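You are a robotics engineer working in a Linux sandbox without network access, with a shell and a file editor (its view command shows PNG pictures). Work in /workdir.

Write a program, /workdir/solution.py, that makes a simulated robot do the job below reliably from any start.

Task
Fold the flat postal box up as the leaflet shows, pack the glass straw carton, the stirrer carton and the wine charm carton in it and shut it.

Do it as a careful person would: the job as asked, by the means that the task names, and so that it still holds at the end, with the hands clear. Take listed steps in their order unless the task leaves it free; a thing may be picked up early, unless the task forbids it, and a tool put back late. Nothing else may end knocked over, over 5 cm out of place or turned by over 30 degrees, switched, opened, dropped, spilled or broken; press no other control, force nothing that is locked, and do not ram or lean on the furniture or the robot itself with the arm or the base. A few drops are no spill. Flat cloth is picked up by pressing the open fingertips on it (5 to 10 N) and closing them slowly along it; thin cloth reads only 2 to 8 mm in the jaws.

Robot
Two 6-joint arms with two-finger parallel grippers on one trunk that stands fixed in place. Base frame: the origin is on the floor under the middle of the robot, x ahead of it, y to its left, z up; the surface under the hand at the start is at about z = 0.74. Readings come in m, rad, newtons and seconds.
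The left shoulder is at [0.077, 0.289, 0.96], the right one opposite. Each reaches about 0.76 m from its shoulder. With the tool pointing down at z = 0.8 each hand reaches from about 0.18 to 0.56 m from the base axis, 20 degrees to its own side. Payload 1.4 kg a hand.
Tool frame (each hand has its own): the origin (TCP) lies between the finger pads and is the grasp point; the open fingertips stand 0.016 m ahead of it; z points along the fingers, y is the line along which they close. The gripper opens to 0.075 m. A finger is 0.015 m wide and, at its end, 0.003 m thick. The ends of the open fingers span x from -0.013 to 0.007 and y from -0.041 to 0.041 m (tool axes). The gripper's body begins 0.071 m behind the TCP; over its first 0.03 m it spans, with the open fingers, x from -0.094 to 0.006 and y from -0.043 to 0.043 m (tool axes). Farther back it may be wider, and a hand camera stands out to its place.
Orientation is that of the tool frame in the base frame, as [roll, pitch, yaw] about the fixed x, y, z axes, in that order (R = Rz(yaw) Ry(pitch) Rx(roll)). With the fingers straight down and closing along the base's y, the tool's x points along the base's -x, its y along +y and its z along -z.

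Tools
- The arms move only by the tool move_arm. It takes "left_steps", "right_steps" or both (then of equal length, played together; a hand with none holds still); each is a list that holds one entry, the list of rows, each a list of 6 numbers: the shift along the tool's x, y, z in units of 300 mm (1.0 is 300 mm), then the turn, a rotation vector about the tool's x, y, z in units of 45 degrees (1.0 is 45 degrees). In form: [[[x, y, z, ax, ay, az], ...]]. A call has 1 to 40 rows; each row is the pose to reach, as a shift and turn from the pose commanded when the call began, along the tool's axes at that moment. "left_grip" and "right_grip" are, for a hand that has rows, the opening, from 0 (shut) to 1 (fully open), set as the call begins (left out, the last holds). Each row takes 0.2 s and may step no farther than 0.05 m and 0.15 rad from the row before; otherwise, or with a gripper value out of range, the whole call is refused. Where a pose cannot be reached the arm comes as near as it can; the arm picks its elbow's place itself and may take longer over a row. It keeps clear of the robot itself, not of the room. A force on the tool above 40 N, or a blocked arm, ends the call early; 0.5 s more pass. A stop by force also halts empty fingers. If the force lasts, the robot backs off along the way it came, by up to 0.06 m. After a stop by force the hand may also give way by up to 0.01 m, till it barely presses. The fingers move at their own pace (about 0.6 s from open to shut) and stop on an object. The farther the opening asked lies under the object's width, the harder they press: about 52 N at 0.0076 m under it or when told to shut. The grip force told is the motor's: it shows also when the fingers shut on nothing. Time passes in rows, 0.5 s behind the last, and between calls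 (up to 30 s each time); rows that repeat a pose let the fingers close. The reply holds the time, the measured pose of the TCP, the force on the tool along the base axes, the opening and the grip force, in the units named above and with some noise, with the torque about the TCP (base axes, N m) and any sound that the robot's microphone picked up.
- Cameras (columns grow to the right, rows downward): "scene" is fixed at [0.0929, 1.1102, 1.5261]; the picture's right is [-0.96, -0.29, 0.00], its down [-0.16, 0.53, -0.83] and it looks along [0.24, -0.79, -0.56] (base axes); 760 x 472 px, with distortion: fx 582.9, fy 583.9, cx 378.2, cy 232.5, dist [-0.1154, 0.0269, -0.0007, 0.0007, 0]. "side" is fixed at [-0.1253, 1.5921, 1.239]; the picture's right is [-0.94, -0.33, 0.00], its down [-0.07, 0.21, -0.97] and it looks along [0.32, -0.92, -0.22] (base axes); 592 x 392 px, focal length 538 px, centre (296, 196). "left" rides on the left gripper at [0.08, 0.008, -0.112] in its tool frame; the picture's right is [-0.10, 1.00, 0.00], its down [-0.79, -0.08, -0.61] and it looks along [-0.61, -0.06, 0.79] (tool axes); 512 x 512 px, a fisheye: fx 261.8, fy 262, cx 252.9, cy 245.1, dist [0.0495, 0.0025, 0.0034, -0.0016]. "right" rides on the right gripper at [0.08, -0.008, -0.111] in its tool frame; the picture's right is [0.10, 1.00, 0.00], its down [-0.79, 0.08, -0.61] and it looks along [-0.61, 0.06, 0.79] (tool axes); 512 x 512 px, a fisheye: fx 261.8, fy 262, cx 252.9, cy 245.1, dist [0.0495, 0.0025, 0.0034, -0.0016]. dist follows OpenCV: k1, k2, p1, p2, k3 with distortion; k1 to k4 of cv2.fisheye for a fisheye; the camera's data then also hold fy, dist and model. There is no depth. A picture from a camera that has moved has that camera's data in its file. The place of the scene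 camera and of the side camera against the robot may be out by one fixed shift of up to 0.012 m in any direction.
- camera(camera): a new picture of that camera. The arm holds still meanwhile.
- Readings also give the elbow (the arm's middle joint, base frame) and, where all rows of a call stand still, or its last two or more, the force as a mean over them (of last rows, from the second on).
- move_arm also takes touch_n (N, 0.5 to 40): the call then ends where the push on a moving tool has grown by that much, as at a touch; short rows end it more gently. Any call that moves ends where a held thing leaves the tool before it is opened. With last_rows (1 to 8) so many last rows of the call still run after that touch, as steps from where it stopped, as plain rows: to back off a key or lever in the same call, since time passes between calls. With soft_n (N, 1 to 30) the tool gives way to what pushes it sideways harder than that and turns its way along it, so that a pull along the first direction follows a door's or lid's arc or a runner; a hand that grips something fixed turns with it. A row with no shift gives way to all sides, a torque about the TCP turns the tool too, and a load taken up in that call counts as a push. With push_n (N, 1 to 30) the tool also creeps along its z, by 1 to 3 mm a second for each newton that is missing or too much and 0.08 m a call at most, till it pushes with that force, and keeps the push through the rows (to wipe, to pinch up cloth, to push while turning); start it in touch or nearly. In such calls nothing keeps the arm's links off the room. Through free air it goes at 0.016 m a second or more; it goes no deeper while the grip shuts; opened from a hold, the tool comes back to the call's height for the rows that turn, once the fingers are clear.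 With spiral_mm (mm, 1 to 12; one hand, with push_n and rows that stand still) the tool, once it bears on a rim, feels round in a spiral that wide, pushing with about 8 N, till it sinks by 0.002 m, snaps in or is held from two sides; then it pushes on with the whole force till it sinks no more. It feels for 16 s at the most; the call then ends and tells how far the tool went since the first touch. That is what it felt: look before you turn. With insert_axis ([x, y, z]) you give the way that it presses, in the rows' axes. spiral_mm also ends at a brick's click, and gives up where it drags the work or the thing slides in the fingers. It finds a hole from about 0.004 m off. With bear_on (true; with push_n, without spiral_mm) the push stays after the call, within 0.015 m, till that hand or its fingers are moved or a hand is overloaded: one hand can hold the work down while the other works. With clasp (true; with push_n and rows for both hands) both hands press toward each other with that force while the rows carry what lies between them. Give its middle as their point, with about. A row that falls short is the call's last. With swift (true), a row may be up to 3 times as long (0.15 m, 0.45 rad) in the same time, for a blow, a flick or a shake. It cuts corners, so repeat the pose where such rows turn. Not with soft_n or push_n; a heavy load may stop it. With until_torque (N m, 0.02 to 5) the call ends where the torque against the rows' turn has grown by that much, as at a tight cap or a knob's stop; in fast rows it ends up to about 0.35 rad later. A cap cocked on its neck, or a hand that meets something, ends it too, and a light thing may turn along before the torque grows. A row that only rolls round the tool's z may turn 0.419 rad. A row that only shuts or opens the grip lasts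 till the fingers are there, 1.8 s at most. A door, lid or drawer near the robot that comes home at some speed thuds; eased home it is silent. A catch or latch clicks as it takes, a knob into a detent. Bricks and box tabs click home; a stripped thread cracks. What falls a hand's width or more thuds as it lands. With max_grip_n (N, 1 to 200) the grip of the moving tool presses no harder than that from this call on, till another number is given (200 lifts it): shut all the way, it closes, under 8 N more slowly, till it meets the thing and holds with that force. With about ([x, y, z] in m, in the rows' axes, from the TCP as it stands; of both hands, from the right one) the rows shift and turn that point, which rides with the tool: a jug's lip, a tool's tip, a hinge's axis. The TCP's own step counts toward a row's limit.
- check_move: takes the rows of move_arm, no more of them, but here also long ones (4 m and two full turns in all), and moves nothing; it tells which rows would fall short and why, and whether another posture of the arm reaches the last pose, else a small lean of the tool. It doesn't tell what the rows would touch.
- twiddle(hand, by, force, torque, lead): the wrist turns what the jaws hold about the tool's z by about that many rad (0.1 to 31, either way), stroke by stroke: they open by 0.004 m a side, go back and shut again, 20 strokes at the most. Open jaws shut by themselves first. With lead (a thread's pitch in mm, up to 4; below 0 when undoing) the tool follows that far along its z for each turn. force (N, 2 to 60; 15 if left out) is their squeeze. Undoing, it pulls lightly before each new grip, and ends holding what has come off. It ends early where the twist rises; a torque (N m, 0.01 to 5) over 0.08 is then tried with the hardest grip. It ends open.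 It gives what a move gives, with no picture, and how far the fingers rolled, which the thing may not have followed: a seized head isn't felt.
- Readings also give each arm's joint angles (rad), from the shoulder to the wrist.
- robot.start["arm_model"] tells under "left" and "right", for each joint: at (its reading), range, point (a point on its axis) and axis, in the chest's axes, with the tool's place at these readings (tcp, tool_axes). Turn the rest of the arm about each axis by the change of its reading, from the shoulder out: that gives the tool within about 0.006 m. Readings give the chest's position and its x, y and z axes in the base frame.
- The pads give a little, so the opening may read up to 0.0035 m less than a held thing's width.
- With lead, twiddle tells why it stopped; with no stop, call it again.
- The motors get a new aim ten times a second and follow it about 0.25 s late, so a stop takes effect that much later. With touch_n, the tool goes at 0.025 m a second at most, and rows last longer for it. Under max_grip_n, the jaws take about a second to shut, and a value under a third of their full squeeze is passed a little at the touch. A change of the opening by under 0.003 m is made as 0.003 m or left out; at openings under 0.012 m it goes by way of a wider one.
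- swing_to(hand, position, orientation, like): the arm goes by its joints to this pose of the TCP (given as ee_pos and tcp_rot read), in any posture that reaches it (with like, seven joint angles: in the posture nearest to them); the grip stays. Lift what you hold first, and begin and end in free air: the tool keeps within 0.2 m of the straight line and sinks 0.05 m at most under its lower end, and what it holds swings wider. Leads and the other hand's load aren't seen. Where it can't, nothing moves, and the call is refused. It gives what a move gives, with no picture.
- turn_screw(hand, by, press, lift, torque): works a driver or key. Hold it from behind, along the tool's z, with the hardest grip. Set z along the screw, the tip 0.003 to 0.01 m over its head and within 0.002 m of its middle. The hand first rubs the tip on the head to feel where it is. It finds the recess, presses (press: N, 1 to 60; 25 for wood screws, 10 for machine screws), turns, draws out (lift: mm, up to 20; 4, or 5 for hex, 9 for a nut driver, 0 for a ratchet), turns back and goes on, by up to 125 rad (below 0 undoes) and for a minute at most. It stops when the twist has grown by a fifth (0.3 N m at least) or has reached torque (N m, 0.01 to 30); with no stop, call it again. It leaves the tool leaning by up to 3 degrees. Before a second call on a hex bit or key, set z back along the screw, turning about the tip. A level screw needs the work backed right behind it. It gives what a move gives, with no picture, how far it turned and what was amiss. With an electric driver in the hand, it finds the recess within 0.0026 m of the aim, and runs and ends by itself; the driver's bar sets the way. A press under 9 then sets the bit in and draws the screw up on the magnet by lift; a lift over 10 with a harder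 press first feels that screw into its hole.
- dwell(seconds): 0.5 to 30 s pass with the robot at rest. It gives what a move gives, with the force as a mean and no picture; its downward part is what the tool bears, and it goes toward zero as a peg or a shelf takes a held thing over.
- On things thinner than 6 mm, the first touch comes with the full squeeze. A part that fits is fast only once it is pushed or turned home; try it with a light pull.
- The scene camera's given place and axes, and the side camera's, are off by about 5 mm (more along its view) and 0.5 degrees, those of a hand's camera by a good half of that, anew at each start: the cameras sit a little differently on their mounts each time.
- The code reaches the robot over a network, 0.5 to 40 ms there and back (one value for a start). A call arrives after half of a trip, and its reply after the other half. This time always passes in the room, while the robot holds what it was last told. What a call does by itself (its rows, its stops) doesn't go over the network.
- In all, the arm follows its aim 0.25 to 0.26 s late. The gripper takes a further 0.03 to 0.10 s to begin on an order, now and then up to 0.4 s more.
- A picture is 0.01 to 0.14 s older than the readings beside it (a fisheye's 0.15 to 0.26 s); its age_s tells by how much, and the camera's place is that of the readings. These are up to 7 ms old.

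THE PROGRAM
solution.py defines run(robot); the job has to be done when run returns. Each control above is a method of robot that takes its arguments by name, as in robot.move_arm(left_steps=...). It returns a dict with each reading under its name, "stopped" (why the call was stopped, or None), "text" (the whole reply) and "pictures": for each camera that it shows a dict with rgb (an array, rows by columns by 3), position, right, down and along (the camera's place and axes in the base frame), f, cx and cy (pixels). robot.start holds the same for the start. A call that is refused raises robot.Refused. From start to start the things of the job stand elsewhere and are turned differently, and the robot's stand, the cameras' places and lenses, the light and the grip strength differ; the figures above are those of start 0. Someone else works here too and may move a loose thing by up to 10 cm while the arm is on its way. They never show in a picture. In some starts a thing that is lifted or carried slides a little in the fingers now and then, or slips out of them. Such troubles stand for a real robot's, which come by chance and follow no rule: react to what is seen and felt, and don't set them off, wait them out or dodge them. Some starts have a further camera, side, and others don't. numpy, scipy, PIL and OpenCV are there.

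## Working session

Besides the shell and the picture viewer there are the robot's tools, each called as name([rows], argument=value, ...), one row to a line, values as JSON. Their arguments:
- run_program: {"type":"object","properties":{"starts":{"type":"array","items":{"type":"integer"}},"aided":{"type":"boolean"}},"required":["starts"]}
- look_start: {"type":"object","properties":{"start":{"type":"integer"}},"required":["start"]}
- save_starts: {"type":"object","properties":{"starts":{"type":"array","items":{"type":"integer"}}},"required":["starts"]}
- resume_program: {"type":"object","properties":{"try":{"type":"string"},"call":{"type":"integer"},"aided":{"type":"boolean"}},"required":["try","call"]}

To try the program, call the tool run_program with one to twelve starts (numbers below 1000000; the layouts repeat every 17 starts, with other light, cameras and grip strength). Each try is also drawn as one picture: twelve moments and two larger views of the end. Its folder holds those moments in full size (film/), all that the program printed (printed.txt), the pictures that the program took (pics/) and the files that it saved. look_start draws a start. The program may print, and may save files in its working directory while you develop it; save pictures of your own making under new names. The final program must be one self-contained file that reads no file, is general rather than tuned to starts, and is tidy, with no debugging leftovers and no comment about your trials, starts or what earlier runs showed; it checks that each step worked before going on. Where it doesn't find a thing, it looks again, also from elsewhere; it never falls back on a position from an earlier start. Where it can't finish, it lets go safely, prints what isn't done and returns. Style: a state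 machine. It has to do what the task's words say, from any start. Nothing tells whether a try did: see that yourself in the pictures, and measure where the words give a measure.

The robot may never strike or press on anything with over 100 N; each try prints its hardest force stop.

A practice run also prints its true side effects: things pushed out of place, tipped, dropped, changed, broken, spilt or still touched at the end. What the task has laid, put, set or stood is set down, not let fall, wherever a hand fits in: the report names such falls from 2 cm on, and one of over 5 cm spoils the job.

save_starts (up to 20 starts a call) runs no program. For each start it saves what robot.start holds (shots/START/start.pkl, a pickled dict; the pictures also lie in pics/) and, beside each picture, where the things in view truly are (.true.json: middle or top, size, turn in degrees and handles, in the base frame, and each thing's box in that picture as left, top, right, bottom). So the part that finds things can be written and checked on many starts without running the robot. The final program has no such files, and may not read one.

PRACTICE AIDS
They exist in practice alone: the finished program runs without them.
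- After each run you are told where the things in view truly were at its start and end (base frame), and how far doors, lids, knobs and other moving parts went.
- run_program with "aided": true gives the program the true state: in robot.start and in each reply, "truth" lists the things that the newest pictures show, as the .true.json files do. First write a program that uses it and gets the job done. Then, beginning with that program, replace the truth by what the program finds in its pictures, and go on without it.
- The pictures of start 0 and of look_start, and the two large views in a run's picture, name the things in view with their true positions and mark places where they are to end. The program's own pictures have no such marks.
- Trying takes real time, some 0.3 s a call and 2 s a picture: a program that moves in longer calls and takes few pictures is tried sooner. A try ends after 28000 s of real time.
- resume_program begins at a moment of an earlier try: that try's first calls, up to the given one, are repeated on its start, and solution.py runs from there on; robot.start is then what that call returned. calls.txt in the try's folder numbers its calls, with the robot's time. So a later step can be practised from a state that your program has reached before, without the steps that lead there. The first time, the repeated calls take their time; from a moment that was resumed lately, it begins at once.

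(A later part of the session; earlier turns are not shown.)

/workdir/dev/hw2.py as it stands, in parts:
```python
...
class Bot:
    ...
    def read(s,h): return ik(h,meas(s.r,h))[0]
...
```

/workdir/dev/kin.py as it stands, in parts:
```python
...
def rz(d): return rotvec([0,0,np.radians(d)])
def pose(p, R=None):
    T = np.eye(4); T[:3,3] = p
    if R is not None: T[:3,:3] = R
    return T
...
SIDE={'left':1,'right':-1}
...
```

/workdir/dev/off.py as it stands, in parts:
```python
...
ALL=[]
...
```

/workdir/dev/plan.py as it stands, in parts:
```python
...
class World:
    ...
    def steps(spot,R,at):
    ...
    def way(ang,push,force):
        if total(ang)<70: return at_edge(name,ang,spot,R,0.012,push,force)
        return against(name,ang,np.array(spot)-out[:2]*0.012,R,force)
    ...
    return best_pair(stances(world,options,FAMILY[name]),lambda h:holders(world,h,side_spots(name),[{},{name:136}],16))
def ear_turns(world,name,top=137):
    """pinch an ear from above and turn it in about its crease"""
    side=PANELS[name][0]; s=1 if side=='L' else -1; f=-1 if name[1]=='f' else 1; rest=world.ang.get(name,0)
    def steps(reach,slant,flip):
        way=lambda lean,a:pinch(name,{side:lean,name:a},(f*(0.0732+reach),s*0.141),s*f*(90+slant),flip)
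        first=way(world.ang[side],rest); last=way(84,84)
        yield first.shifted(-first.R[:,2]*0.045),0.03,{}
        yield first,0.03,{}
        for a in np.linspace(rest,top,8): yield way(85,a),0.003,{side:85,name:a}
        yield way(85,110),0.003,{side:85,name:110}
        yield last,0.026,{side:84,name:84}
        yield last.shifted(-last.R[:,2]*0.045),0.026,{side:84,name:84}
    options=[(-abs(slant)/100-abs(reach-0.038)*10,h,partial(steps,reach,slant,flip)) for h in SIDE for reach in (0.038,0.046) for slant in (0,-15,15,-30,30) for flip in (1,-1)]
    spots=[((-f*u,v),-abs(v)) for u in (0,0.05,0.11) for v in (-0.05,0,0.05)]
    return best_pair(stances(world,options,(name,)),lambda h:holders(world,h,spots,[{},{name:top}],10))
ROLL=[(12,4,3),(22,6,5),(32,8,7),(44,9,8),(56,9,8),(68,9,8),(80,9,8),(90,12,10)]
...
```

```bash
cd /workdir/dev; python3 - <<'E'
s=open('plan.py').read()
s=s.replace("def ear_turns(world,name,top=137):","def ear_turns(world,name):")
s=s.replace("def steps(reach,slant,flip):\n        way=lambda lean,a","def steps(reach,slant,flip,top):\n        way=lambda lean,a")
s=s.replace("yield way(85,110),0.003,{side:85,name:110}","yield way(85,100),0.003,{side:85,name:100}")
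s=s.replace("last=way(84,84)","last=way(83,top*0.62)").replace("{side:84,name:84}","{side:83,name:top*0.62}")
s=s.replace("[(-abs(slant)/100-abs(reach-0.038)*10,h,partial(steps,reach,slant,flip)) for h in SIDE","[(-abs(slant)/100-abs(reach-0.038)*10+(top-135)/40,h,partial(steps,reach,slant,flip,top)) for h in SIDE for top in (135,120)")
s=s.replace("spots=[((-f*u,v),-abs(v)) for u in (0,0.05,0.11) for v in (-0.05,0,0.05)]","spots=[((u,v),-abs(v)-abs(u)) for u in (-0.165,-0.105,-0.05,0,0.05,0.105,0.17) for v in (-0.065,0,0.065)]")
s=s.replace("[{},{name:top}],10))","[{},{name:130}],8))")
open('plan.py','w').write(s)
E
cat > t1.py <<'E'
from off import *
import time
def show(n,r):
    (p,top)=r
    return f'{n}:{top:.1f}{p[0].hand[0]}' if p else f'{n}:--'
for c in ((0.36,0.17),(0.40,0.17),(0.44,0.17),(0.40,0.23)):
  for a in (0,20,40,60,80,100,120):
    B=pose([*c,0.74],rz(a)); t=time.time(); o=[]
    for e in ('lf','rf','lb','rb'): o.append(show(e,ear_turns(World(B,{'L':80,'R':80}),e)))
    ALL.clear()
    print(c,a,' '.join(o),f'{time.time()-t:.0f}s',flush=True)
E
python3 t1.py
```

```text
(0.36, 0.17) 0 lf:0.6l rf:-7.3l lb:1.3l rb:1.3r 3s
(0.36, 0.17) 20 lf:-- rf:-4.8l lb:1.7l rb:-- 3s
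(0.36, 0.17) 40 lf:-- rf:-4.8l lb:1.8l rb:-- 4s
(0.36, 0.17) 60 lf:-- rf:0.5l lb:1.8l rb:1.3l 4s
(0.36, 0.17) 80 lf:-- rf:0.9l lb:1.7l rb:1.5l 2s
(0.36, 0.17) 100 lf:1.4l rf:-- lb:-- rb:1.6l 2s
(0.36, 0.17) 120 lf:1.7r rf:-- lb:-- rb:1.5l 5s
(0.4, 0.17) 0 lf:0.5l rf:-5.4l lb:1.3l rb:-- 3s
(0.4, 0.17) 20 lf:-- rf:-4.7l lb:1.8l rb:-- 4s
(0.4, 0.17) 40 lf:-- rf:-5.0l lb:1.8l rb:-- 5s
(0.4, 0.17) 60 lf:-- rf:-- lb:1.8l rb:-- 1s
(0.4, 0.17) 80 lf:1.6l rf:-- lb:1.8l rb:-- 1s
(0.4, 0.17) 100 lf:1.4l rf:-- lb:1.8l rb:1.5l 2s
(0.4, 0.17) 120 lf:1.4r rf:-- lb:-- rb:1.5l 3s
(0.44, 0.17) 0 lf:0.3l rf:-5.5l lb:0.5l rb:-- 4s
(0.44, 0.17) 20 lf:-- rf:-4.9l lb:1.8l rb:-- 4s
(0.44, 0.17) 40 lf:1.1l rf:-5.9l lb:1.8l rb:-- 4s
(0.44, 0.17) 60 lf:1.7l rf:-- lb:1.8l rb:-- 1s
(0.44, 0.17) 80 lf:1.6l rf:-- lb:1.7l rb:-- 1s
(0.44, 0.17) 100 lf:1.4l rf:-- lb:1.8l rb:1.0l 2s
(0.44, 0.17) 120 lf:1.7r rf:-- lb:1.1r rb:1.4l 3s
(0.4, 0.23) 0 lf:0.3l rf:-6.1l lb:0.4l rb:-- 2s
(0.4, 0.23) 20 lf:-- rf:-5.2l lb:1.4l rb:-- 3s
(0.4, 0.23) 40 lf:-- rf:0.2l lb:1.8l rb:-- 3s
(0.4, 0.23) 60 lf:-- rf:0.4l lb:1.7l rb:-- 3s
(0.4, 0.23) 80 lf:1.6l rf:0.8l lb:1.7l rb:1.2l 2s
(0.4, 0.23) 100 lf:1.4l rf:-- lb:1.7l rb:1.5l 2s
(0.4, 0.23) 120 lf:1.0r rf:-- lb:-- rb:1.4l 2s
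```

```bash
cd /workdir/dev; wc -l *.py; cat mk.sh; cat model.py space.py
```

```text
   24 arm.py
   21 cal1.py
   17 cal2.py
   42 cal3.py
   47 cal4.py
   15 cal5.py
   39 cal6.py
    1 calfix.py
   34 cam.py
   10 e1.py
   81 fit.py
   74 hw.py
  105 hw2.py
   67 kin.py
   33 model.py
   27 off.py
   81 ops.py
   16 ortho.py
  203 plan.py
   10 plot.py
   14 show.py
   32 space.py
   11 t1.py
    8 t2.py
    5 t3.py
   29 util.py
   19 view.py
 1065 total
#!/bin/sh
cd /workdir/dev; cat kin.py arm.py calfix.py model.py space.py hw2.py plan.py ops.py "$@" > ../solution.py
# ---- the blank: u toward the lid, v to the left, w up; hinge lines at mid thickness
CARD=0.003
def _mirror(pts): return [(u,-v) for u,v in pts][::-1]
def _sym(half): return half+_mirror(half)
_ear=[(0.0732,0.1035),(0.132,0.1035),(0.132,0.1425),(0.112,0.1535),(0.0732,0.1535)]
_fear=[(-u,v) for u,v in _ear][::-1]
_side=[(-0.0732,0.1015),(0.0732,0.1015),(0.0732,0.1548),(-0.0732,0.1548)]
_wing=[(0.134,0.097),(0.266,0.097),(0.249,0.142),(0.187,0.142),(0.171,0.135),(0.156,0.125),(0.143,0.112)]
# name: parent, hinge point, hinge axis, outline
PANELS={
 'floor':(None,None,None,_sym([(0.0766,0.1015),(-0.0766,0.1015)])),
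 'L':('floor',(0,0.1015),(1,0),_side),'R':('floor',(0,-0.1015),(-1,0),_mirror(_side)),
 'lf':('L',(-0.0732,0),(0,1),_fear),'rf':('R',(-0.0732,0),(0,1),_mirror(_fear)),
 'lb':('L',(0.0732,0),(0,-1),_ear),'rb':('R',(0.0732,0),(0,-1),_mirror(_ear)),
 'F':('floor',(-0.0766,0),(0,1),_sym([(-0.0766,0.1025),(-0.1296,0.1025)])),
 'T':('F',(-0.1296,0),(0,1),_sym([(-0.1296,0.0985),(-0.1363,0.0985)])),
 'I':('T',(-0.1363,0),(0,1),_sym([(-0.1363,0.0985),(-0.188,0.0975),(-0.188,0.074),(-0.191,0.072),(-0.191,0.042),(-0.188,0.040)])),
 'B':('floor',(0.0766,0),(0,-1),_sym([(0.1297,0.1015),(0.0766,0.1015)])),
 'D':('B',(0.1297,0),(0,-1),_sym([(0.273,0.097),(0.1297,0.097)])),
 'lw':('D',(0,0.097),(1,0),_wing),'rw':('D',(0,-0.097),(-1,0),_mirror(_wing)),
 'P':('D',(0.273,0),(0,-1),_sym([(0.318,0.078),(0.273,0.090)])),
}
def panel_poses(ang):
    """box-frame pose of each panel's flat coordinates for hinge angles in degrees"""
    return _poses(tuple(ang.get(n,0.) for n in PANELS))
@lru_cache(2000)
def _poses(values):
    out={}; ang=dict(zip(PANELS,values))
    for n,(parent,pt,ax,_) in PANELS.items():
        if parent is None: out[n]=np.eye(4); continue
        R=rotvec(np.array([*ax,0.])*np.radians(ang.get(n,0.))); p=np.array([*pt,CARD/2])
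        out[n]=out[parent]@pose(p-R@p,R)
    return out
# ---- room for the arms: each arm is a set of balls, everything else a set of blocks
def _hand_balls():
    out=[]
    for z,t,x0,n in ((0.013,0.003,-0.005,2),(0.0,0.005,-0.016,2),(-0.018,0.009,-0.031,3),(-0.038,0.016,-0.048,4),(-0.056,0.024,-0.05,3)):
        out+=[(x,s*t/2,z,t/2,s) for x in np.linspace(x0+t/2,0.007-t/2,n) for s in (1,-1)]
    out+=[(x,y,-0.085,0.019,0) for x in (-0.078,-0.044,-0.01) for y in (-0.028,0,0.028)]
    out+=[(-0.044,0,-0.12,0.033,0),(-0.044,0,-0.16,0.036,0),(0.01,0,-0.122,0.012,0),(0.04,0,-0.122,0.012,0),(0.085,0,-0.118,0.024,0)]
    return np.array(out)
HAND=_hand_balls()
FINGERS=int((HAND[:,4]!=0).sum())
RADII=np.r_[HAND[:,3],0.035,0.036,0.04,[0.036]*5,[0.045]*4]
def balls(h,q,opening):
    p0,p1,p2,p3,T,C=links(h,q); P=HAND[:,:3].copy(); P[:,1]+=HAND[:,4]*opening/2
    k=np.linspace(0.15,0.95,5)[:,None]; up=p1+0.03*unit(p1-(p0+p2)/2)
    return np.vstack([app(T,P),p3+C[:,2]*0.05,(p2+p3)/2+C[:,2]*0.03,p2,p2+(up-p2)*k,p1+(p0-p1)*np.linspace(0,0.6,4)[:,None]])
def block(T,lo,hi):
    lo,hi=np.array(lo,float),np.array(hi,float)
    return inv(T@pose((lo+hi)/2)),(hi-lo)/2
def panel_blocks(B,ang,skip=()):
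    return [block(B@T,[*np.min(PANELS[n][3],0),0],[*np.max(PANELS[n][3],0),CARD]) for n,T in panel_poses(ang).items() if n not in skip]
def gaps(P,blocks):
    """how far each ball is from the nearest block"""
    if not blocks: return np.ones(len(P))
    I=np.array([b[0] for b in blocks]); half=np.array([b[1] for b in blocks])
    d=np.abs(P@I[:,:3,:3].transpose(0,2,1)+I[:,None,:3,3])-half[:,None]
    return (np.linalg.norm(np.maximum(d,0),axis=2)+np.minimum(d.max(2),0)).min(0)-RADII[:len(P)]
def apart(P,Q):
    return (np.linalg.norm(P[:,None]-Q,axis=2)-RADII[:,None]-RADII).min()
SLAB=[block(np.eye(4),[-0.2,-0.5,0.83],[0.15,0.5,0.895])]
def lean(azimuth,tilt,roll=0):
    """fingers down, then pointing by `tilt` toward `azimuth`; `roll` turns the jaws"""
    return rz(azimuth)@ry(-tilt)@rz(roll)@DOWN
```

```bash
cd /workdir/dev; cat hw2.py
```

```text
import pickle
LOG=open('log.txt','w') if 'NOLOG' not in globals() else None
def log(*a): print(*a,file=LOG,flush=True)
np.set_printoptions(precision=4,suppress=True,linewidth=200)
TIP=np.array([0,0,0.015]); TABLE=0.74; UP=np.array([0,0,1.])
def meas(r,h): return pose(r[h+'_ee_pos'],from_rpy(r[h+'_tcp_rot']))
class Way:
    """the tool's point `at` stands at p with the axes R and pushes with F"""
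    def __init__(s,p,R,F=(0,0,0),at=TIP,M=(0,0,0)):
        s.p,s.R,s.F,s.at,s.M=np.array(p,float),R,np.array(F,float),np.array(at,float),np.array(M,float)
    @property
    def T(s): return pose(s.p-s.R@s.at,s.R)
    def within(s,B): return Way(app(B,s.p),B[:3,:3]@s.R,B[:3,:3]@s.F,s.at,B[:3,:3]@s.M)
    def shifted(s,d,F=(0,0,0)): return Way(s.p+d,s.R,F,s.at)
def between(a,b,step,ang):
    pa=app(a.T,b.at); Ma=a.M+np.cross(a.p-pa,a.F); w=logrot(b.R@a.R.T)
    ramp=1. if np.linalg.norm(a.F)<1.5 and np.linalg.norm(b.F)<4.5 else 2.5
    n=int(np.ceil(max(1,np.linalg.norm(b.p-pa)/step,np.linalg.norm(b.T[:3,3]-a.T[:3,3])/0.03,np.linalg.norm(w)/ang,np.linalg.norm(b.F-a.F)/ramp)-1e-6))
    return [Way(pa+(b.p-pa)*t,rotvec(w*t)@a.R,a.F+(b.F-a.F)*t,b.at,Ma+(b.M-Ma)*t) for t in np.arange(1,n+1)/n]
class Halt(Exception): pass
class Bot:
    def __init__(s,robot,cal):
        s.calls=0; s.ang={}; s.robot=robot; s.r=robot.start; s.rec=[]; s.x={h:np.array(cal[h]) for h in SIDE}; s.truth=s.r.get('truth')
        s.cmd={h:meas(s.r,h) for h in SIDE}; s.sense={h:np.zeros(6) for h in SIDE}; s.tau={h:np.zeros(6) for h in SIDE}
        s.q={h:s.read(h) for h in SIDE}; s.way={h:Way(app(s.T(h),TIP),s.T(h)[:3,:3]) for h in SIDE}; s.grip={h:1. for h in SIDE}
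    def read(s,h): return ik(h,meas(s.r,h))[0]
    def T(s,h): return real_pose(h,s.x[h],bent(h,s.read(h),s.sense[h],s.tau[h]))
    def at(s,h): return app(s.T(h),s.way[h].at)
    def push(s,h):
        q=s.read(h); tau=STIFF*(ik(h,s.cmd[h])[0]-q-DRAG*s.sense[h]); J=jac(h,q); T=meas(s.r,h)
        Jp=J[:3]+np.cross(J[3:].T,T[:3,:3]@s.way[h].at).T; w=1/(STIFF*DRAG)
        return np.linalg.lstsq(Jp.T*w[:,None],tau*w,rcond=None)[0]
    def note(s,r,tag=''):
        s.r=r; s.truth=r.get('truth') or s.truth
        s.calls+=1; s.rec.append(dict(tag=tag,call=s.calls,tau=dict(s.tau),way={h:vars(w) for h,w in s.way.items()},grip=dict(s.grip),ang=dict(s.ang),cmd=dict(s.cmd),q=dict(s.q),sense=dict(s.sense),r={k:v for k,v in r.items() if k!='pictures'}))
    def save(s): pickle.dump(s.rec,open('rec.pkl','wb'))
    def command(s,h,w):
        q=joints_for(h,s.x[h],w.T); tau=jac(h,q).T@np.r_[w.F,np.cross(w.R@w.at,w.F)+w.M]
        q=q-FLEX*(weight_torque(h,q)-tau)
        s.sense[h]=np.clip(s.sense[h]+(q-s.q[h])/0.002,-1,1); s.q[h]=q; s.tau[h]=tau; s.way[h]=w
        return links(h,q+(DRAG+PLAY)*s.sense[h]+tau/STIFF)[4]
    def swing(s,h,w):
        T=s.command(h,w); s.cmd[h]=T
        s.note(s.robot.swing_to(hand=h,position=list(T[:3,3]),orientation=list(rpy(T[:3,:3]))),'swing')
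    def move(s,paths,grips={},step=0.025,ang=0.1,tag='',**kw):
        cmds={}
        for h,ws in paths.items():
            ws=[s.way[h]]+(ws if isinstance(ws,list) else [ws]); cmds[h]=[]; last=s.cmd[h]
            for w in [w for a,b in zip(ws,ws[1:]) for w in between(a,b,step,ang)]:
                T=s.command(h,w); D=inv(last)@T; v=logrot(D[:3,:3]); n=int(max(np.linalg.norm(D[:3,3])/0.048,np.linalg.norm(v)/0.145))+1
                cmds[h]+=[last@pose(D[:3,3]*t,rotvec(v*t)) for t in np.arange(1,n+1)/n]; last=T
        n=max(map(len,cmds.values()))
        for i in range(0,n,40):
            a={}
            for h,c in cmds.items():
                c=(c+[c[-1]]*(n-len(c)))[i:i+40]; I=inv(s.cmd[h]); s.cmd[h]=c[-1]
                a[h+'_steps']=[[np.r_[D[:3,3]/0.3,logrot(D[:3,:3])/(np.pi/4)].tolist() for D in (I@T for T in c)]]
                if h in grips: a[h+'_grip']=s.grip[h]=grips[h]
            r=s.robot.move_arm(**a,**kw); s.note(r,tag)
            why=r['stopped'] or [f'{k}: {r[k]}' for k in r if 'reach' in k]
            if why:
                for h in SIDE:
                    if 'now the measured' in str(why): s.resync(h)
                raise Halt(f'{tag} {why}')
    def resync(s,h):
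        s.cmd[h]=meas(s.r,h); s.tau[h]=np.zeros(6); T=s.T(h); s.way[h]=Way(app(T,TIP),T[:3,:3]); s.q[h]=s.read(h)
    def let_go(s,h,opening=1.,**kw):
        r=s.robot.move_arm(**{h+'_steps':[[[0.]*6]*3],h+'_grip':opening},**kw); s.note(r,'open'); s.grip[h]=opening
    def wait(s,t): s.note(s.robot.dwell(seconds=t),'dwell')
    def pic(s,c,name=None):
        r=s.robot.camera(camera=c); s.calls+=1; p=r['pictures'][c]; s.truth=r.get('truth')
        if name: pickle.dump(dict(p=p,truth=s.truth,r={k:v for k,v in s.r.items() if k!='pictures'},cmd=s.cmd,sense=s.sense,tau=s.tau,x=s.x),open(name+'.pkl','wb'))
        return p
SHORT={'front wall':'F','wall top':'T','inner wall':'I','left side':'L','right side':'R','left front ear':'lf','right front ear':'rf','left back ear':'lb','right back ear':'rb','back wall':'B','lid':'D','left lid wing':'lw','right lid wing':'rw','lid flap':'P'}
def true_angles(truth): return {SHORT[t['name'][16:]]:t['now'] for t in truth or [] if 'now' in t and t['name'][16:] in SHORT}
def angles(truth):
    d=true_angles(truth); return ' '.join(f'{k}={d[k]:.0f}' for k in SHORT.values() if k in d and abs(d[k])>0.6)
def true_box(truth):
    T={t['name']:t for t in truth}; b=T['flat postal box']; P=[(0,0)];Q=[b['centre'][:2]]
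    for n,p in {'left side':(0,0.1015),'right side':(0,-0.1015),'front wall':(-0.0766,0),'back wall':(0.0766,0)}.items():
        if 'flat postal box '+n in T: P.append(p);Q.append(T['flat postal box '+n]['pivot'][:2])
    P=np.array(P)@[1,1j];Q=np.array(Q)@[1,1j]; a=np.radians(b['yaw']+90)
    if len(P)>3: a=np.angle(((Q-Q.mean())*np.conj(P-P.mean())).sum())
    c=Q.mean()-np.exp(1j*a)*P.mean()
    return pose([c.real,c.imag,TABLE],rz(np.degrees(a)))
def report(b,B,tag,hs=('left',)):
    r=b.r; o=f'{tag} t={r["time"]:.0f}'; ii=lambda v:' '.join(f'{x:.0f}' for x in v)
    for h in hs:
        o+=f' | {h[0]} ({ii(app(inv(B),b.at(h))*1e3)}) e({ii((b.at(h)-b.way[h].p)@B[:3,:3]*1e3)}) F({ii(b.push(h)@B[:3,:3])}) g{r[h+"_opening"]*1e3:.0f}'
    bx=[t for t in b.truth or [] if t['name']=='flat postal box']
    if bx: o+=f' | box {ii(app(inv(B),bx[0]["centre"])*1e3)} {(bx[0]["yaw"]+90-np.degrees(np.arctan2(B[1,0],B[0,0]))+180)%360-180:.0f} {bx[0].get("tilt")}'
    o+=' '+angles(b.truth)
    for k in r:
        if 'sound' in k or 'hear' in k: o+=f' {k}:{r[k]}'
    log(o)
def run(robot):
    p=np.array(robot.start['left_ee_pos']); st=globals().get('START') or min({'0':0.3169,'13':0.2718,'9':0.2532}.items(),key=lambda kv:abs(kv[1]-p[0]))[0]
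    b=Bot(robot,{h:CAL[st,h] for h in SIDE})
    if 'RESUME' in globals():
        import glob
        R=pickle.load(open(glob.glob(f'/workdir/runs/{RESUME[0]:03d}_*/rec.pkl')[0],'rb')); k=[k for k in R if k['call']<=RESUME[1]][-1]; b.calls=RESUME[1]
        b.cmd,b.q,b.sense,b.tau,b.grip,b.ang=(k[n] for n in ('cmd','q','sense','tau','grip','ang')); b.way={h:Way(**w) for h,w in k['way'].items()}; b.truth=b.truth or k['r']['truth']
    try: experiment(b)
    except Halt as e: log('HALT',e)
    finally: b.save(); log('calls',b.calls)
```

```bash
cd /workdir/dev; cat plan.py
```

```text
# ---- choosing how the hands stand for a fold
OTHER={'left':'right','right':'left'}
_z=np.r_[np.linspace(0.0145,-0.005,20),np.linspace(-0.007,-0.055,21)]
SHUT_FINGERS=np.array([(x,s*np.interp(-z,[-0.015,0,0.02,0.04,0.057],[0.003,0.0048,0.010,0.017,0.024]),z) for z in _z
                       for x in (0.0065,np.interp(-z,[-0.015,0.04],[-0.005,-0.05])) for s in (1,-1)])
TIP=np.array([0,0,0.015])
def hinge(name,ang):
    """point on the crease, and the panel's outward direction, inward normal and crease axis"""
    _,pt,ax,_=PANELS[name]; T=panel_poses(ang)[name]; a=np.array([*ax,0.])
    return app(T,[*pt,CARD/2]),T[:3,:3]@np.cross(UP,a),T[:3,2],T[:3,:3]@a
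def against(name,ang,spot,R,force=0.):
    """the shut fingers touch the outer face of a panel, their tip behind `spot` of the blank"""
    T=panel_poses(ang)[name]; X=(SHUT_FINGERS-TIP)@R.T; Y=X@T[:3,:3]+[*spot,0]; outline=np.array(PANELS[name][3])
    on=((Y[:,:2]>=outline.min(0))&(Y[:,:2]<=outline.max(0))).all(1)
    tip=app(T,[*spot,-Y[on,2].max()]); tip[2]=max(tip[2],-X[:,2].min())
    return Way(tip,R,T[:3,2]*force)
def at_edge(name,ang,spot,R,depth,push,force):
    """the shut fingers touch a panel's free edge from outside, their lowest point `depth` below it"""
    T=panel_poses(ang)[name]; _,d,n,_=hinge(name,ang); out=hinge(name,{})[1]
    e=app(T,[*spot,0.0003]); X=(SHUT_FINGERS-TIP)@R.T; low=X[:,2].min(); depth=min(depth,e[2])
    level=np.abs(X[:,2]-low-depth)<0.002; k=np.argmin(X[level]@out); c=X[level][k]
    return Way(e+UP*(c[2]-low-depth),R,n*force-d*push,TIP+R.T@c)
def grab(R,inward):
    """how well the fingertips meet the edge of card that lies flat: 1 is best, below 0 they ride over it"""
    X=(SHUT_FINGERS-TIP)@R.T; z=X[:,2]-X[:,2].min(); far=X@inward; lead=far[z<0.0035].max()
    first=z[(far>lead-0.0003)&(z<0.0035)].min(); hang=far[z<0.02].max()-lead
    return 1-first/0.0012-max(hang-0.002,0)/0.004
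def bite(R,inward):
    """how far the fingertips get under an edge that stands a centimetre above the table"""
    X=(SHUT_FINGERS-TIP)@R.T; z=X[:,2]-X[:,2].min(); far=X@inward
    return far[z<0.004].max()-far[(z>0.009)&(z<0.02)].max()
def leans(azimuth,turns=(0,-25,25,-50,50),tilts=(32,42)):
    return [(lean(azimuth+t,k,r),-abs(t)/250) for t,k,r in product(turns,tilts,range(-135,181,45))]
def sweep_leans(azimuth):
    inward=rz(azimuth)[:,0]
    return [(R,m+min(bite(R,inward),0.003)*120) for R,m in leans(azimuth,(0,-30,30,-60,60),(8,20,32,42)) if bite(R,inward)>-0.002]
def edge_leans(azimuth):
    """ways to hold the shut fingers against an edge that is pushed toward `azimuth`"""
    inward=rz(azimuth)[:,0]; out=[]
    for side,tilt,roll in product((0,-15,15,-28,28,-40,40),(0,4,8),range(-165,181,15)):
        R=rz(azimuth)@ry(-tilt)@rx(side)@rz(roll)@DOWN; g=grab(R,inward)
        if g>0.3: out.append((R,0.6*g-abs(side)/150))
    return out
def stances(world,options,touch,enough=10):
    """the best few of the options (merit, hand, steps) that leave room"""
    out=[]
    for merit,h,steps,*key in sorted(options,key=lambda o:-o[0]):
        if sum(c.room>0.012 and c.hand==h for c in out)>=enough*2: continue
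        c=Stance(world,h,steps(),merit,touch); c.key=key and key[0]
        if c.room>0.003: out.append(c)
    return out
class Stance:
    """one way for a hand to do a step: its path, the room that it leaves and how good it is otherwise"""
    def __init__(s,world,h,steps,merit=0.,touch=()):
        s.hand,s.merit,s.ways,s.balls,s.room=h,merit,[],[],1.
        for way,opening,ang in steps:
            w=way.within(world.B); q,m=ik(h,w.T); s.ways.append(w); s.room=min(s.room,m*0.1)
            if s.room<0: return
            P=balls(h,q,opening); s.balls.append(P); g=gaps(P,world.panels(ang)+world.things)
            g[:FINGERS]=gaps(P[:FINGERS],world.panels(ang,touch)+world.things)+0.008
            s.room=min(s.room,g.min(),gaps(P,SLAB).min()-0.015,(P[:,2]-RADII)[FINGERS:].min()-TABLE)
    def score(s,room=1.): return min(s.room,room,0.02)*50+s.merit-(5 if min(s.room,room)<0.003 else 0)
def strength(h,w,direction=-UP):
    """the push that the soft joints give before the command runs too far ahead of the hand"""
    J=jac(h,ik(h,w.T)[0])[:3]
    return 0.1/np.linalg.norm(J@(J.T@direction/STIFF))
def holders(world,h,spots,states,force):
    out=[]; yaw=heading(world.B); shoulder=np.array([0.06,0.3*SIDE[h]])
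    for (u,v),merit in spots:
        x,y=app(world.B,[u,v,0])[:2]-shoulder; radial=np.degrees(np.arctan2(y,x))-yaw
        for turn,tilt,roll in [(0,0,r) for r in (0,-60,60)]+[(t,k,r) for t in (-90,-45,0,45,90) for k in (18,35) for r in (0,-t or 90)]:
            way=Way([u,v,0.001],lean(radial+turn,tilt,roll))
            c=Stance(world,h,[(way,0,a) for a in states],merit-tilt/200-abs(roll+turn)/600,touch=world.lying())
            if c.room>0:
                w=c.ways[0]; f=min(force,strength(h,w)); c.merit+=2*(f/force-1); c.force=f; q=ik(h,w.T)[0]
                c.balls=[c.balls[0],balls(h,q+jac(h,q)[:3].T@(-UP*f)/STIFF,0)]; out.append(c)
    return out
def best(cands): return max(cands,key=Stance.score)
def best_pair(workers,holders_of,line=None):
    top,pick=-99,None; cache={}
    ranked=sorted(workers,key=Stance.score,reverse=True)
    for w in [c for h in SIDE for c in [c for c in ranked if c.hand==h][:12]]:
        h=OTHER[w.hand]
        if h not in cache: cache[h]=sorted(holders_of(h),key=Stance.score,reverse=True)
        for c in cache[h]:
            if w.score()+c.score()<=top: break
            off=0 if line is None else abs((w.ways[3].p-c.ways[0].p)@line)
            if w.score()+c.score()-off*60<=top: continue
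            room=min(apart(P,Q) for P in w.balls for Q in c.balls)-0.02; sc=w.score()+c.score(room)-off*60
            if sc>top: top,pick,c.spare=sc,(w,c),room
    return pick,top
def heading(B): return np.degrees(np.arctan2(B[1,0],B[0,0]))
class World:
    def __init__(s,B,ang={},things=()): s.B,s.ang,s.things,s.cache=B,dict(ang),list(things),{}
    def panels(s,ang={},skip=()):
        ang={**s.ang,**ang}; key=(s.B.tobytes(),tuple(ang.items()),tuple(skip))
        if key not in s.cache:
            if len(s.cache)>500: s.cache.clear()
            s.cache[key]=panel_blocks(s.B,ang,skip)
        return s.cache[key]
    def lying(s): return [n for n,T in panel_poses(s.ang).items() if T[2,2]>0.997]

FAMILY={'L':('L','lf','lb'),'R':('R','rf','rb'),'I':('F','T','I')}
LIFT=(0,3,6,9,12,16,20,25,30,36)
def side_spots(name):
    s=1 if name=='L' else -1
    return [((u,s*v),3*v-abs(u)*1.5) for u in (-0.11,-0.05,0,0.05,0.11) for v in (-0.04,-0.01,0.02)]
def pad_leans(inward):
    """ways to set one pad of the open jaws against an edge that lies flat: axes, the pad's lowest point, merit"""
    az=np.degrees(np.arctan2(inward[1],inward[0])); out=[]
    for side,turn,roll in product((0,-10,10,-20,20,-30,30),(0,-12,12),(90,-90)):
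        R=rz(az+turn)@ry(-4)@rx(side)@rz(roll)@DOWN; y=-np.sign(R[:,1]@inward)*0.0375
        x=0.001 if side==0 else min((-0.005,0.007),key=lambda x:R[2,0]*x)
        out.append((R,np.array([x,y,0.015]),-abs(side)/40-abs(turn)/40))
    return out
def edge_lifts(world,name,push=10.):
    """raise a panel that lies flat by the friction of a pad that pushes on its edge"""
    out=hinge(name,{})[1]
    if name=='I':
        spots=[(-0.188,v) for v in (0,-0.02,0.02)]; stages=[({'F':a*0.44,'T':a*0.3,'I':a*0.26},min(a*0.08,2.)) for a in range(0,71,7)]
        holds=[((u,v),-abs(v)*3-u) for u in (-0.04,0,0.04) for v in (-0.02,0,0.02)]
    else:
        spots=[(u,0.1548*out[1]) for u in (0,-0.05,0.05)]; stages=[({name:a},min(a*0.3,3.8)) for a in (0,3,6,9,12,16,20,25,31,38)]
        holds=[((u,v*out[1]),3*v) for u in (-0.05,0,0.05) for v in (-0.02,0,0.03)]
    def steps(spot,R,at):
        way=lambda ang,F:Way(app(panel_poses(ang)[name],[*spot,0]),R,F,at); first=way({},(0,0,0))
        yield first.shifted(out*0.014+UP*0.04),0.075,{}
        yield first.shifted(out*0.014+UP*0.002),0.075,{}
        yield first.shifted(out*0.013-UP*0.001,-UP*3),0.075,{}
        yield first.shifted(-UP*0.001,-UP*3-out*2),0.075,{}
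        yield first.shifted(-UP*0.001,-UP*3-out*push),0.075,{}
        for ang,force in stages:
            _,d,n,_=hinge(name,ang); yield way(ang,n*force-d*push),0.075,ang
    options=[(m-0.1*(k>0),h,partial(steps,p,R,at)) for R,at,m in pad_leans(-out) for h in SIDE for k,p in enumerate(spots)]
    return best_pair(stances(world,options,FAMILY[name]+('floor',)),lambda h:holders(world,h,holds,[{}],19),world.B[:3,:3]@hinge(name,{})[3])
def fold_steps(name,spot,R,rest,stages):
    """get behind the free edge of a panel that rests at the angles `rest`, and push it through the stages"""
    out=hinge(name,{})[1]; total=lambda ang:sum(ang.values())
    def way(ang,push,force):
        if total(ang)<70: return at_edge(name,ang,spot,R,0.012,push,force)
        return against(name,ang,np.array(spot)-out[:2]*0.012,R,force)
    first=way(rest,0,0); back=(out if total(rest)<70 else -hinge(name,rest)[2])*0.015
    yield first.shifted(back+UP*0.05),0,{}
    yield first.shifted(back),0,{}
    yield way(rest,np.interp(total(rest),[20,55],[6,0]),0),0,{}
    for ang,force in stages:
        if total(ang)>total(rest)+6: yield way(ang,np.interp(total(ang),[20,55],[6,0]),force*min((total(ang)-total(rest))/18,1)),0,ang
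def side_sweeps(world,name):
    s=1 if name=='L' else -1; rest={name:world.ang.get(name,0)}
    stages=[({name:a},3.8) for a in (20,30,42,55,68,82,96,110,124,137)]
    options=[(m-abs(u)*3,h,partial(fold_steps,name,(u,s*0.1548),R,rest,stages)) for R,m in sweep_leans(-90*s) for h in SIDE for u in (-0.05,0,0.05)]
    return best_pair(stances(world,options,FAMILY[name]),lambda h:holders(world,h,side_spots(name),[{},{name:136}],16))
def ear_turns(world,name):
    """pinch an ear from above and turn it in about its crease"""
    side=PANELS[name][0]; s=1 if side=='L' else -1; f=-1 if name[1]=='f' else 1; rest=world.ang.get(name,0)
    def steps(reach,slant,flip,top):
        way=lambda lean,a:pinch(name,{side:lean,name:a},(f*(0.0732+reach),s*0.141),s*f*(90+slant),flip)
        first=way(world.ang[side],rest); last=way(83,top*0.62)
        yield first.shifted(-first.R[:,2]*0.045),0.03,{}
        yield first,0.03,{}
        for a in np.linspace(rest,top,8): yield way(85,a),0.003,{side:85,name:a}
        yield way(85,100),0.003,{side:85,name:100}
        yield last,0.026,{side:83,name:top*0.62}
        yield last.shifted(-last.R[:,2]*0.045),0.026,{side:83,name:top*0.62}
    options=[(-abs(slant)/100-abs(reach-0.038)*10+(top-135)/40,h,partial(steps,reach,slant,flip,top)) for h in SIDE for top in (135,120) for reach in (0.038,0.046) for slant in (0,-15,15,-30,30) for flip in (1,-1)]
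    spots=[((u,v),-abs(v)-abs(u)) for u in (-0.165,-0.105,-0.05,0,0.05,0.105,0.17) for v in (-0.065,0,0.065)]
    return best_pair(stances(world,options,(name,)),lambda h:holders(world,h,spots,[{},{name:130}],8))
ROLL=[(12,4,3),(22,6,5),(32,8,7),(44,9,8),(56,9,8),(68,9,8),(80,9,8),(90,12,10)]
DIE=[(0.022,0.0855,30,50),(0.031,0.072,30,26),(0.0345,0.057,25,0),(0.036,0.045,19,-20),(0.0375,0.035,12,-34),(0.0385,0.025,5,-45),(0.0385,0.017,0,-52)]
def front_rolls(world):
    """sweep the front wall up with shut fingers, then roll the inner wall over it between the opened jaws"""
    rest={k:world.ang.get(k,0) for k in 'FTI'}; crease=np.array([-0.0766,0,CARD/2])
    def steps(v,roll,turn,side):
        axes=lambda tilt:rz(turn)@ry(-tilt)@rx(side)@rz(roll)@DOWN
        yield from fold_steps('I',(-0.188,v),axes(30),rest,[(dict(zip('FTI',a)),2.6) for a in ROLL])
        for u,z,tilt,slope in DIE:
            R=axes(tilt); ang={'F':90,'T':min((90-slope)*0.62,88)}; ang['I']=90-slope-ang['T']; p=crease+[u,v,z]
            at=TIP+[0,np.sign(R[0,1])*0.02,0]; top,_,n,_=hinge('T',ang); n=hinge('I',ang)[2]
            push=n*0.2/np.linalg.norm((p-top)[::2]); lower=p-R@(at-TIP)*2
            back=np.array([max(0.24-np.cross(p-crease,push)[1],0)/max(lower[2],0.03),0,0])*(slope<30)
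            yield Way(p,R,push+back,at,np.cross(lower-p,back)),0.04,ang
    options=[(-abs(v)*6-abs(turn)/50-abs(side)/100,h,partial(steps,v,roll,turn,side)) for h in SIDE for v in (0,-0.025,0.025) for roll in (90,-90) for turn in (0,) for side in (0,-15,15,-30,30)]
    spots=[((u,v),-abs(v)*3-u*3) for u in (0.03,0.055) for v in (-0.05,-0.025,0,0.025,0.05)]
    return best_pair(stances(world,options,('F','T','I','lf','rf','floor')),lambda h:holders(world,h,spots,[{},{'F':90,'T':45,'I':45}],15))
def pinch(name,ang,spot,slant,flip):
    """the jaws hold a panel by its faces; the fingers point at its crease, turned by `slant` in its plane"""
    _,d,n,_=hinge(name,ang); z=rotvec(n*np.radians(slant))@-d
    return Way(app(panel_poses(ang)[name],[*spot,CARD/2]),frame(z,np.cross(n*flip,z)),at=np.zeros(3))
def blend(B0,B1,t):
    turn=(heading(B1)-heading(B0)+180)%360-180
    return pose(B0[:3,3]+(B1[:3,3]-B0[:3,3])*t,rz(heading(B0)+turn*t))
def slides(world,goal,walls):
    """take the box by a wall and slide it to the goal"""
    out=[]
    for name,h,u,slant,flip in product(walls,SIDE,(0,-0.03,0.03),(0,-25,25),(1,-1)):
        s=1 if name=='L' else -1; w=pinch(name,world.ang,(u,s*0.138),slant,flip); back=-w.R[:,2]*0.05
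        a=Stance(world,h,[(w.shifted(back),0.035,{}),(w,0.035,{})],-abs(u)*3-abs(slant)/100,(name,))
        for t in np.linspace(0,1,9)[1:]:
            if a.room<0: break
            c=Stance(World(blend(world.B,goal,t),world.ang,world.things),h,[(w,0.003,{})]+[(w.shifted(back),0.035,{})]*int(t==1),0,(name,))
            a.room=min(a.room,c.room); a.ways+=c.ways
        out.append(a)
    return best(out)
```

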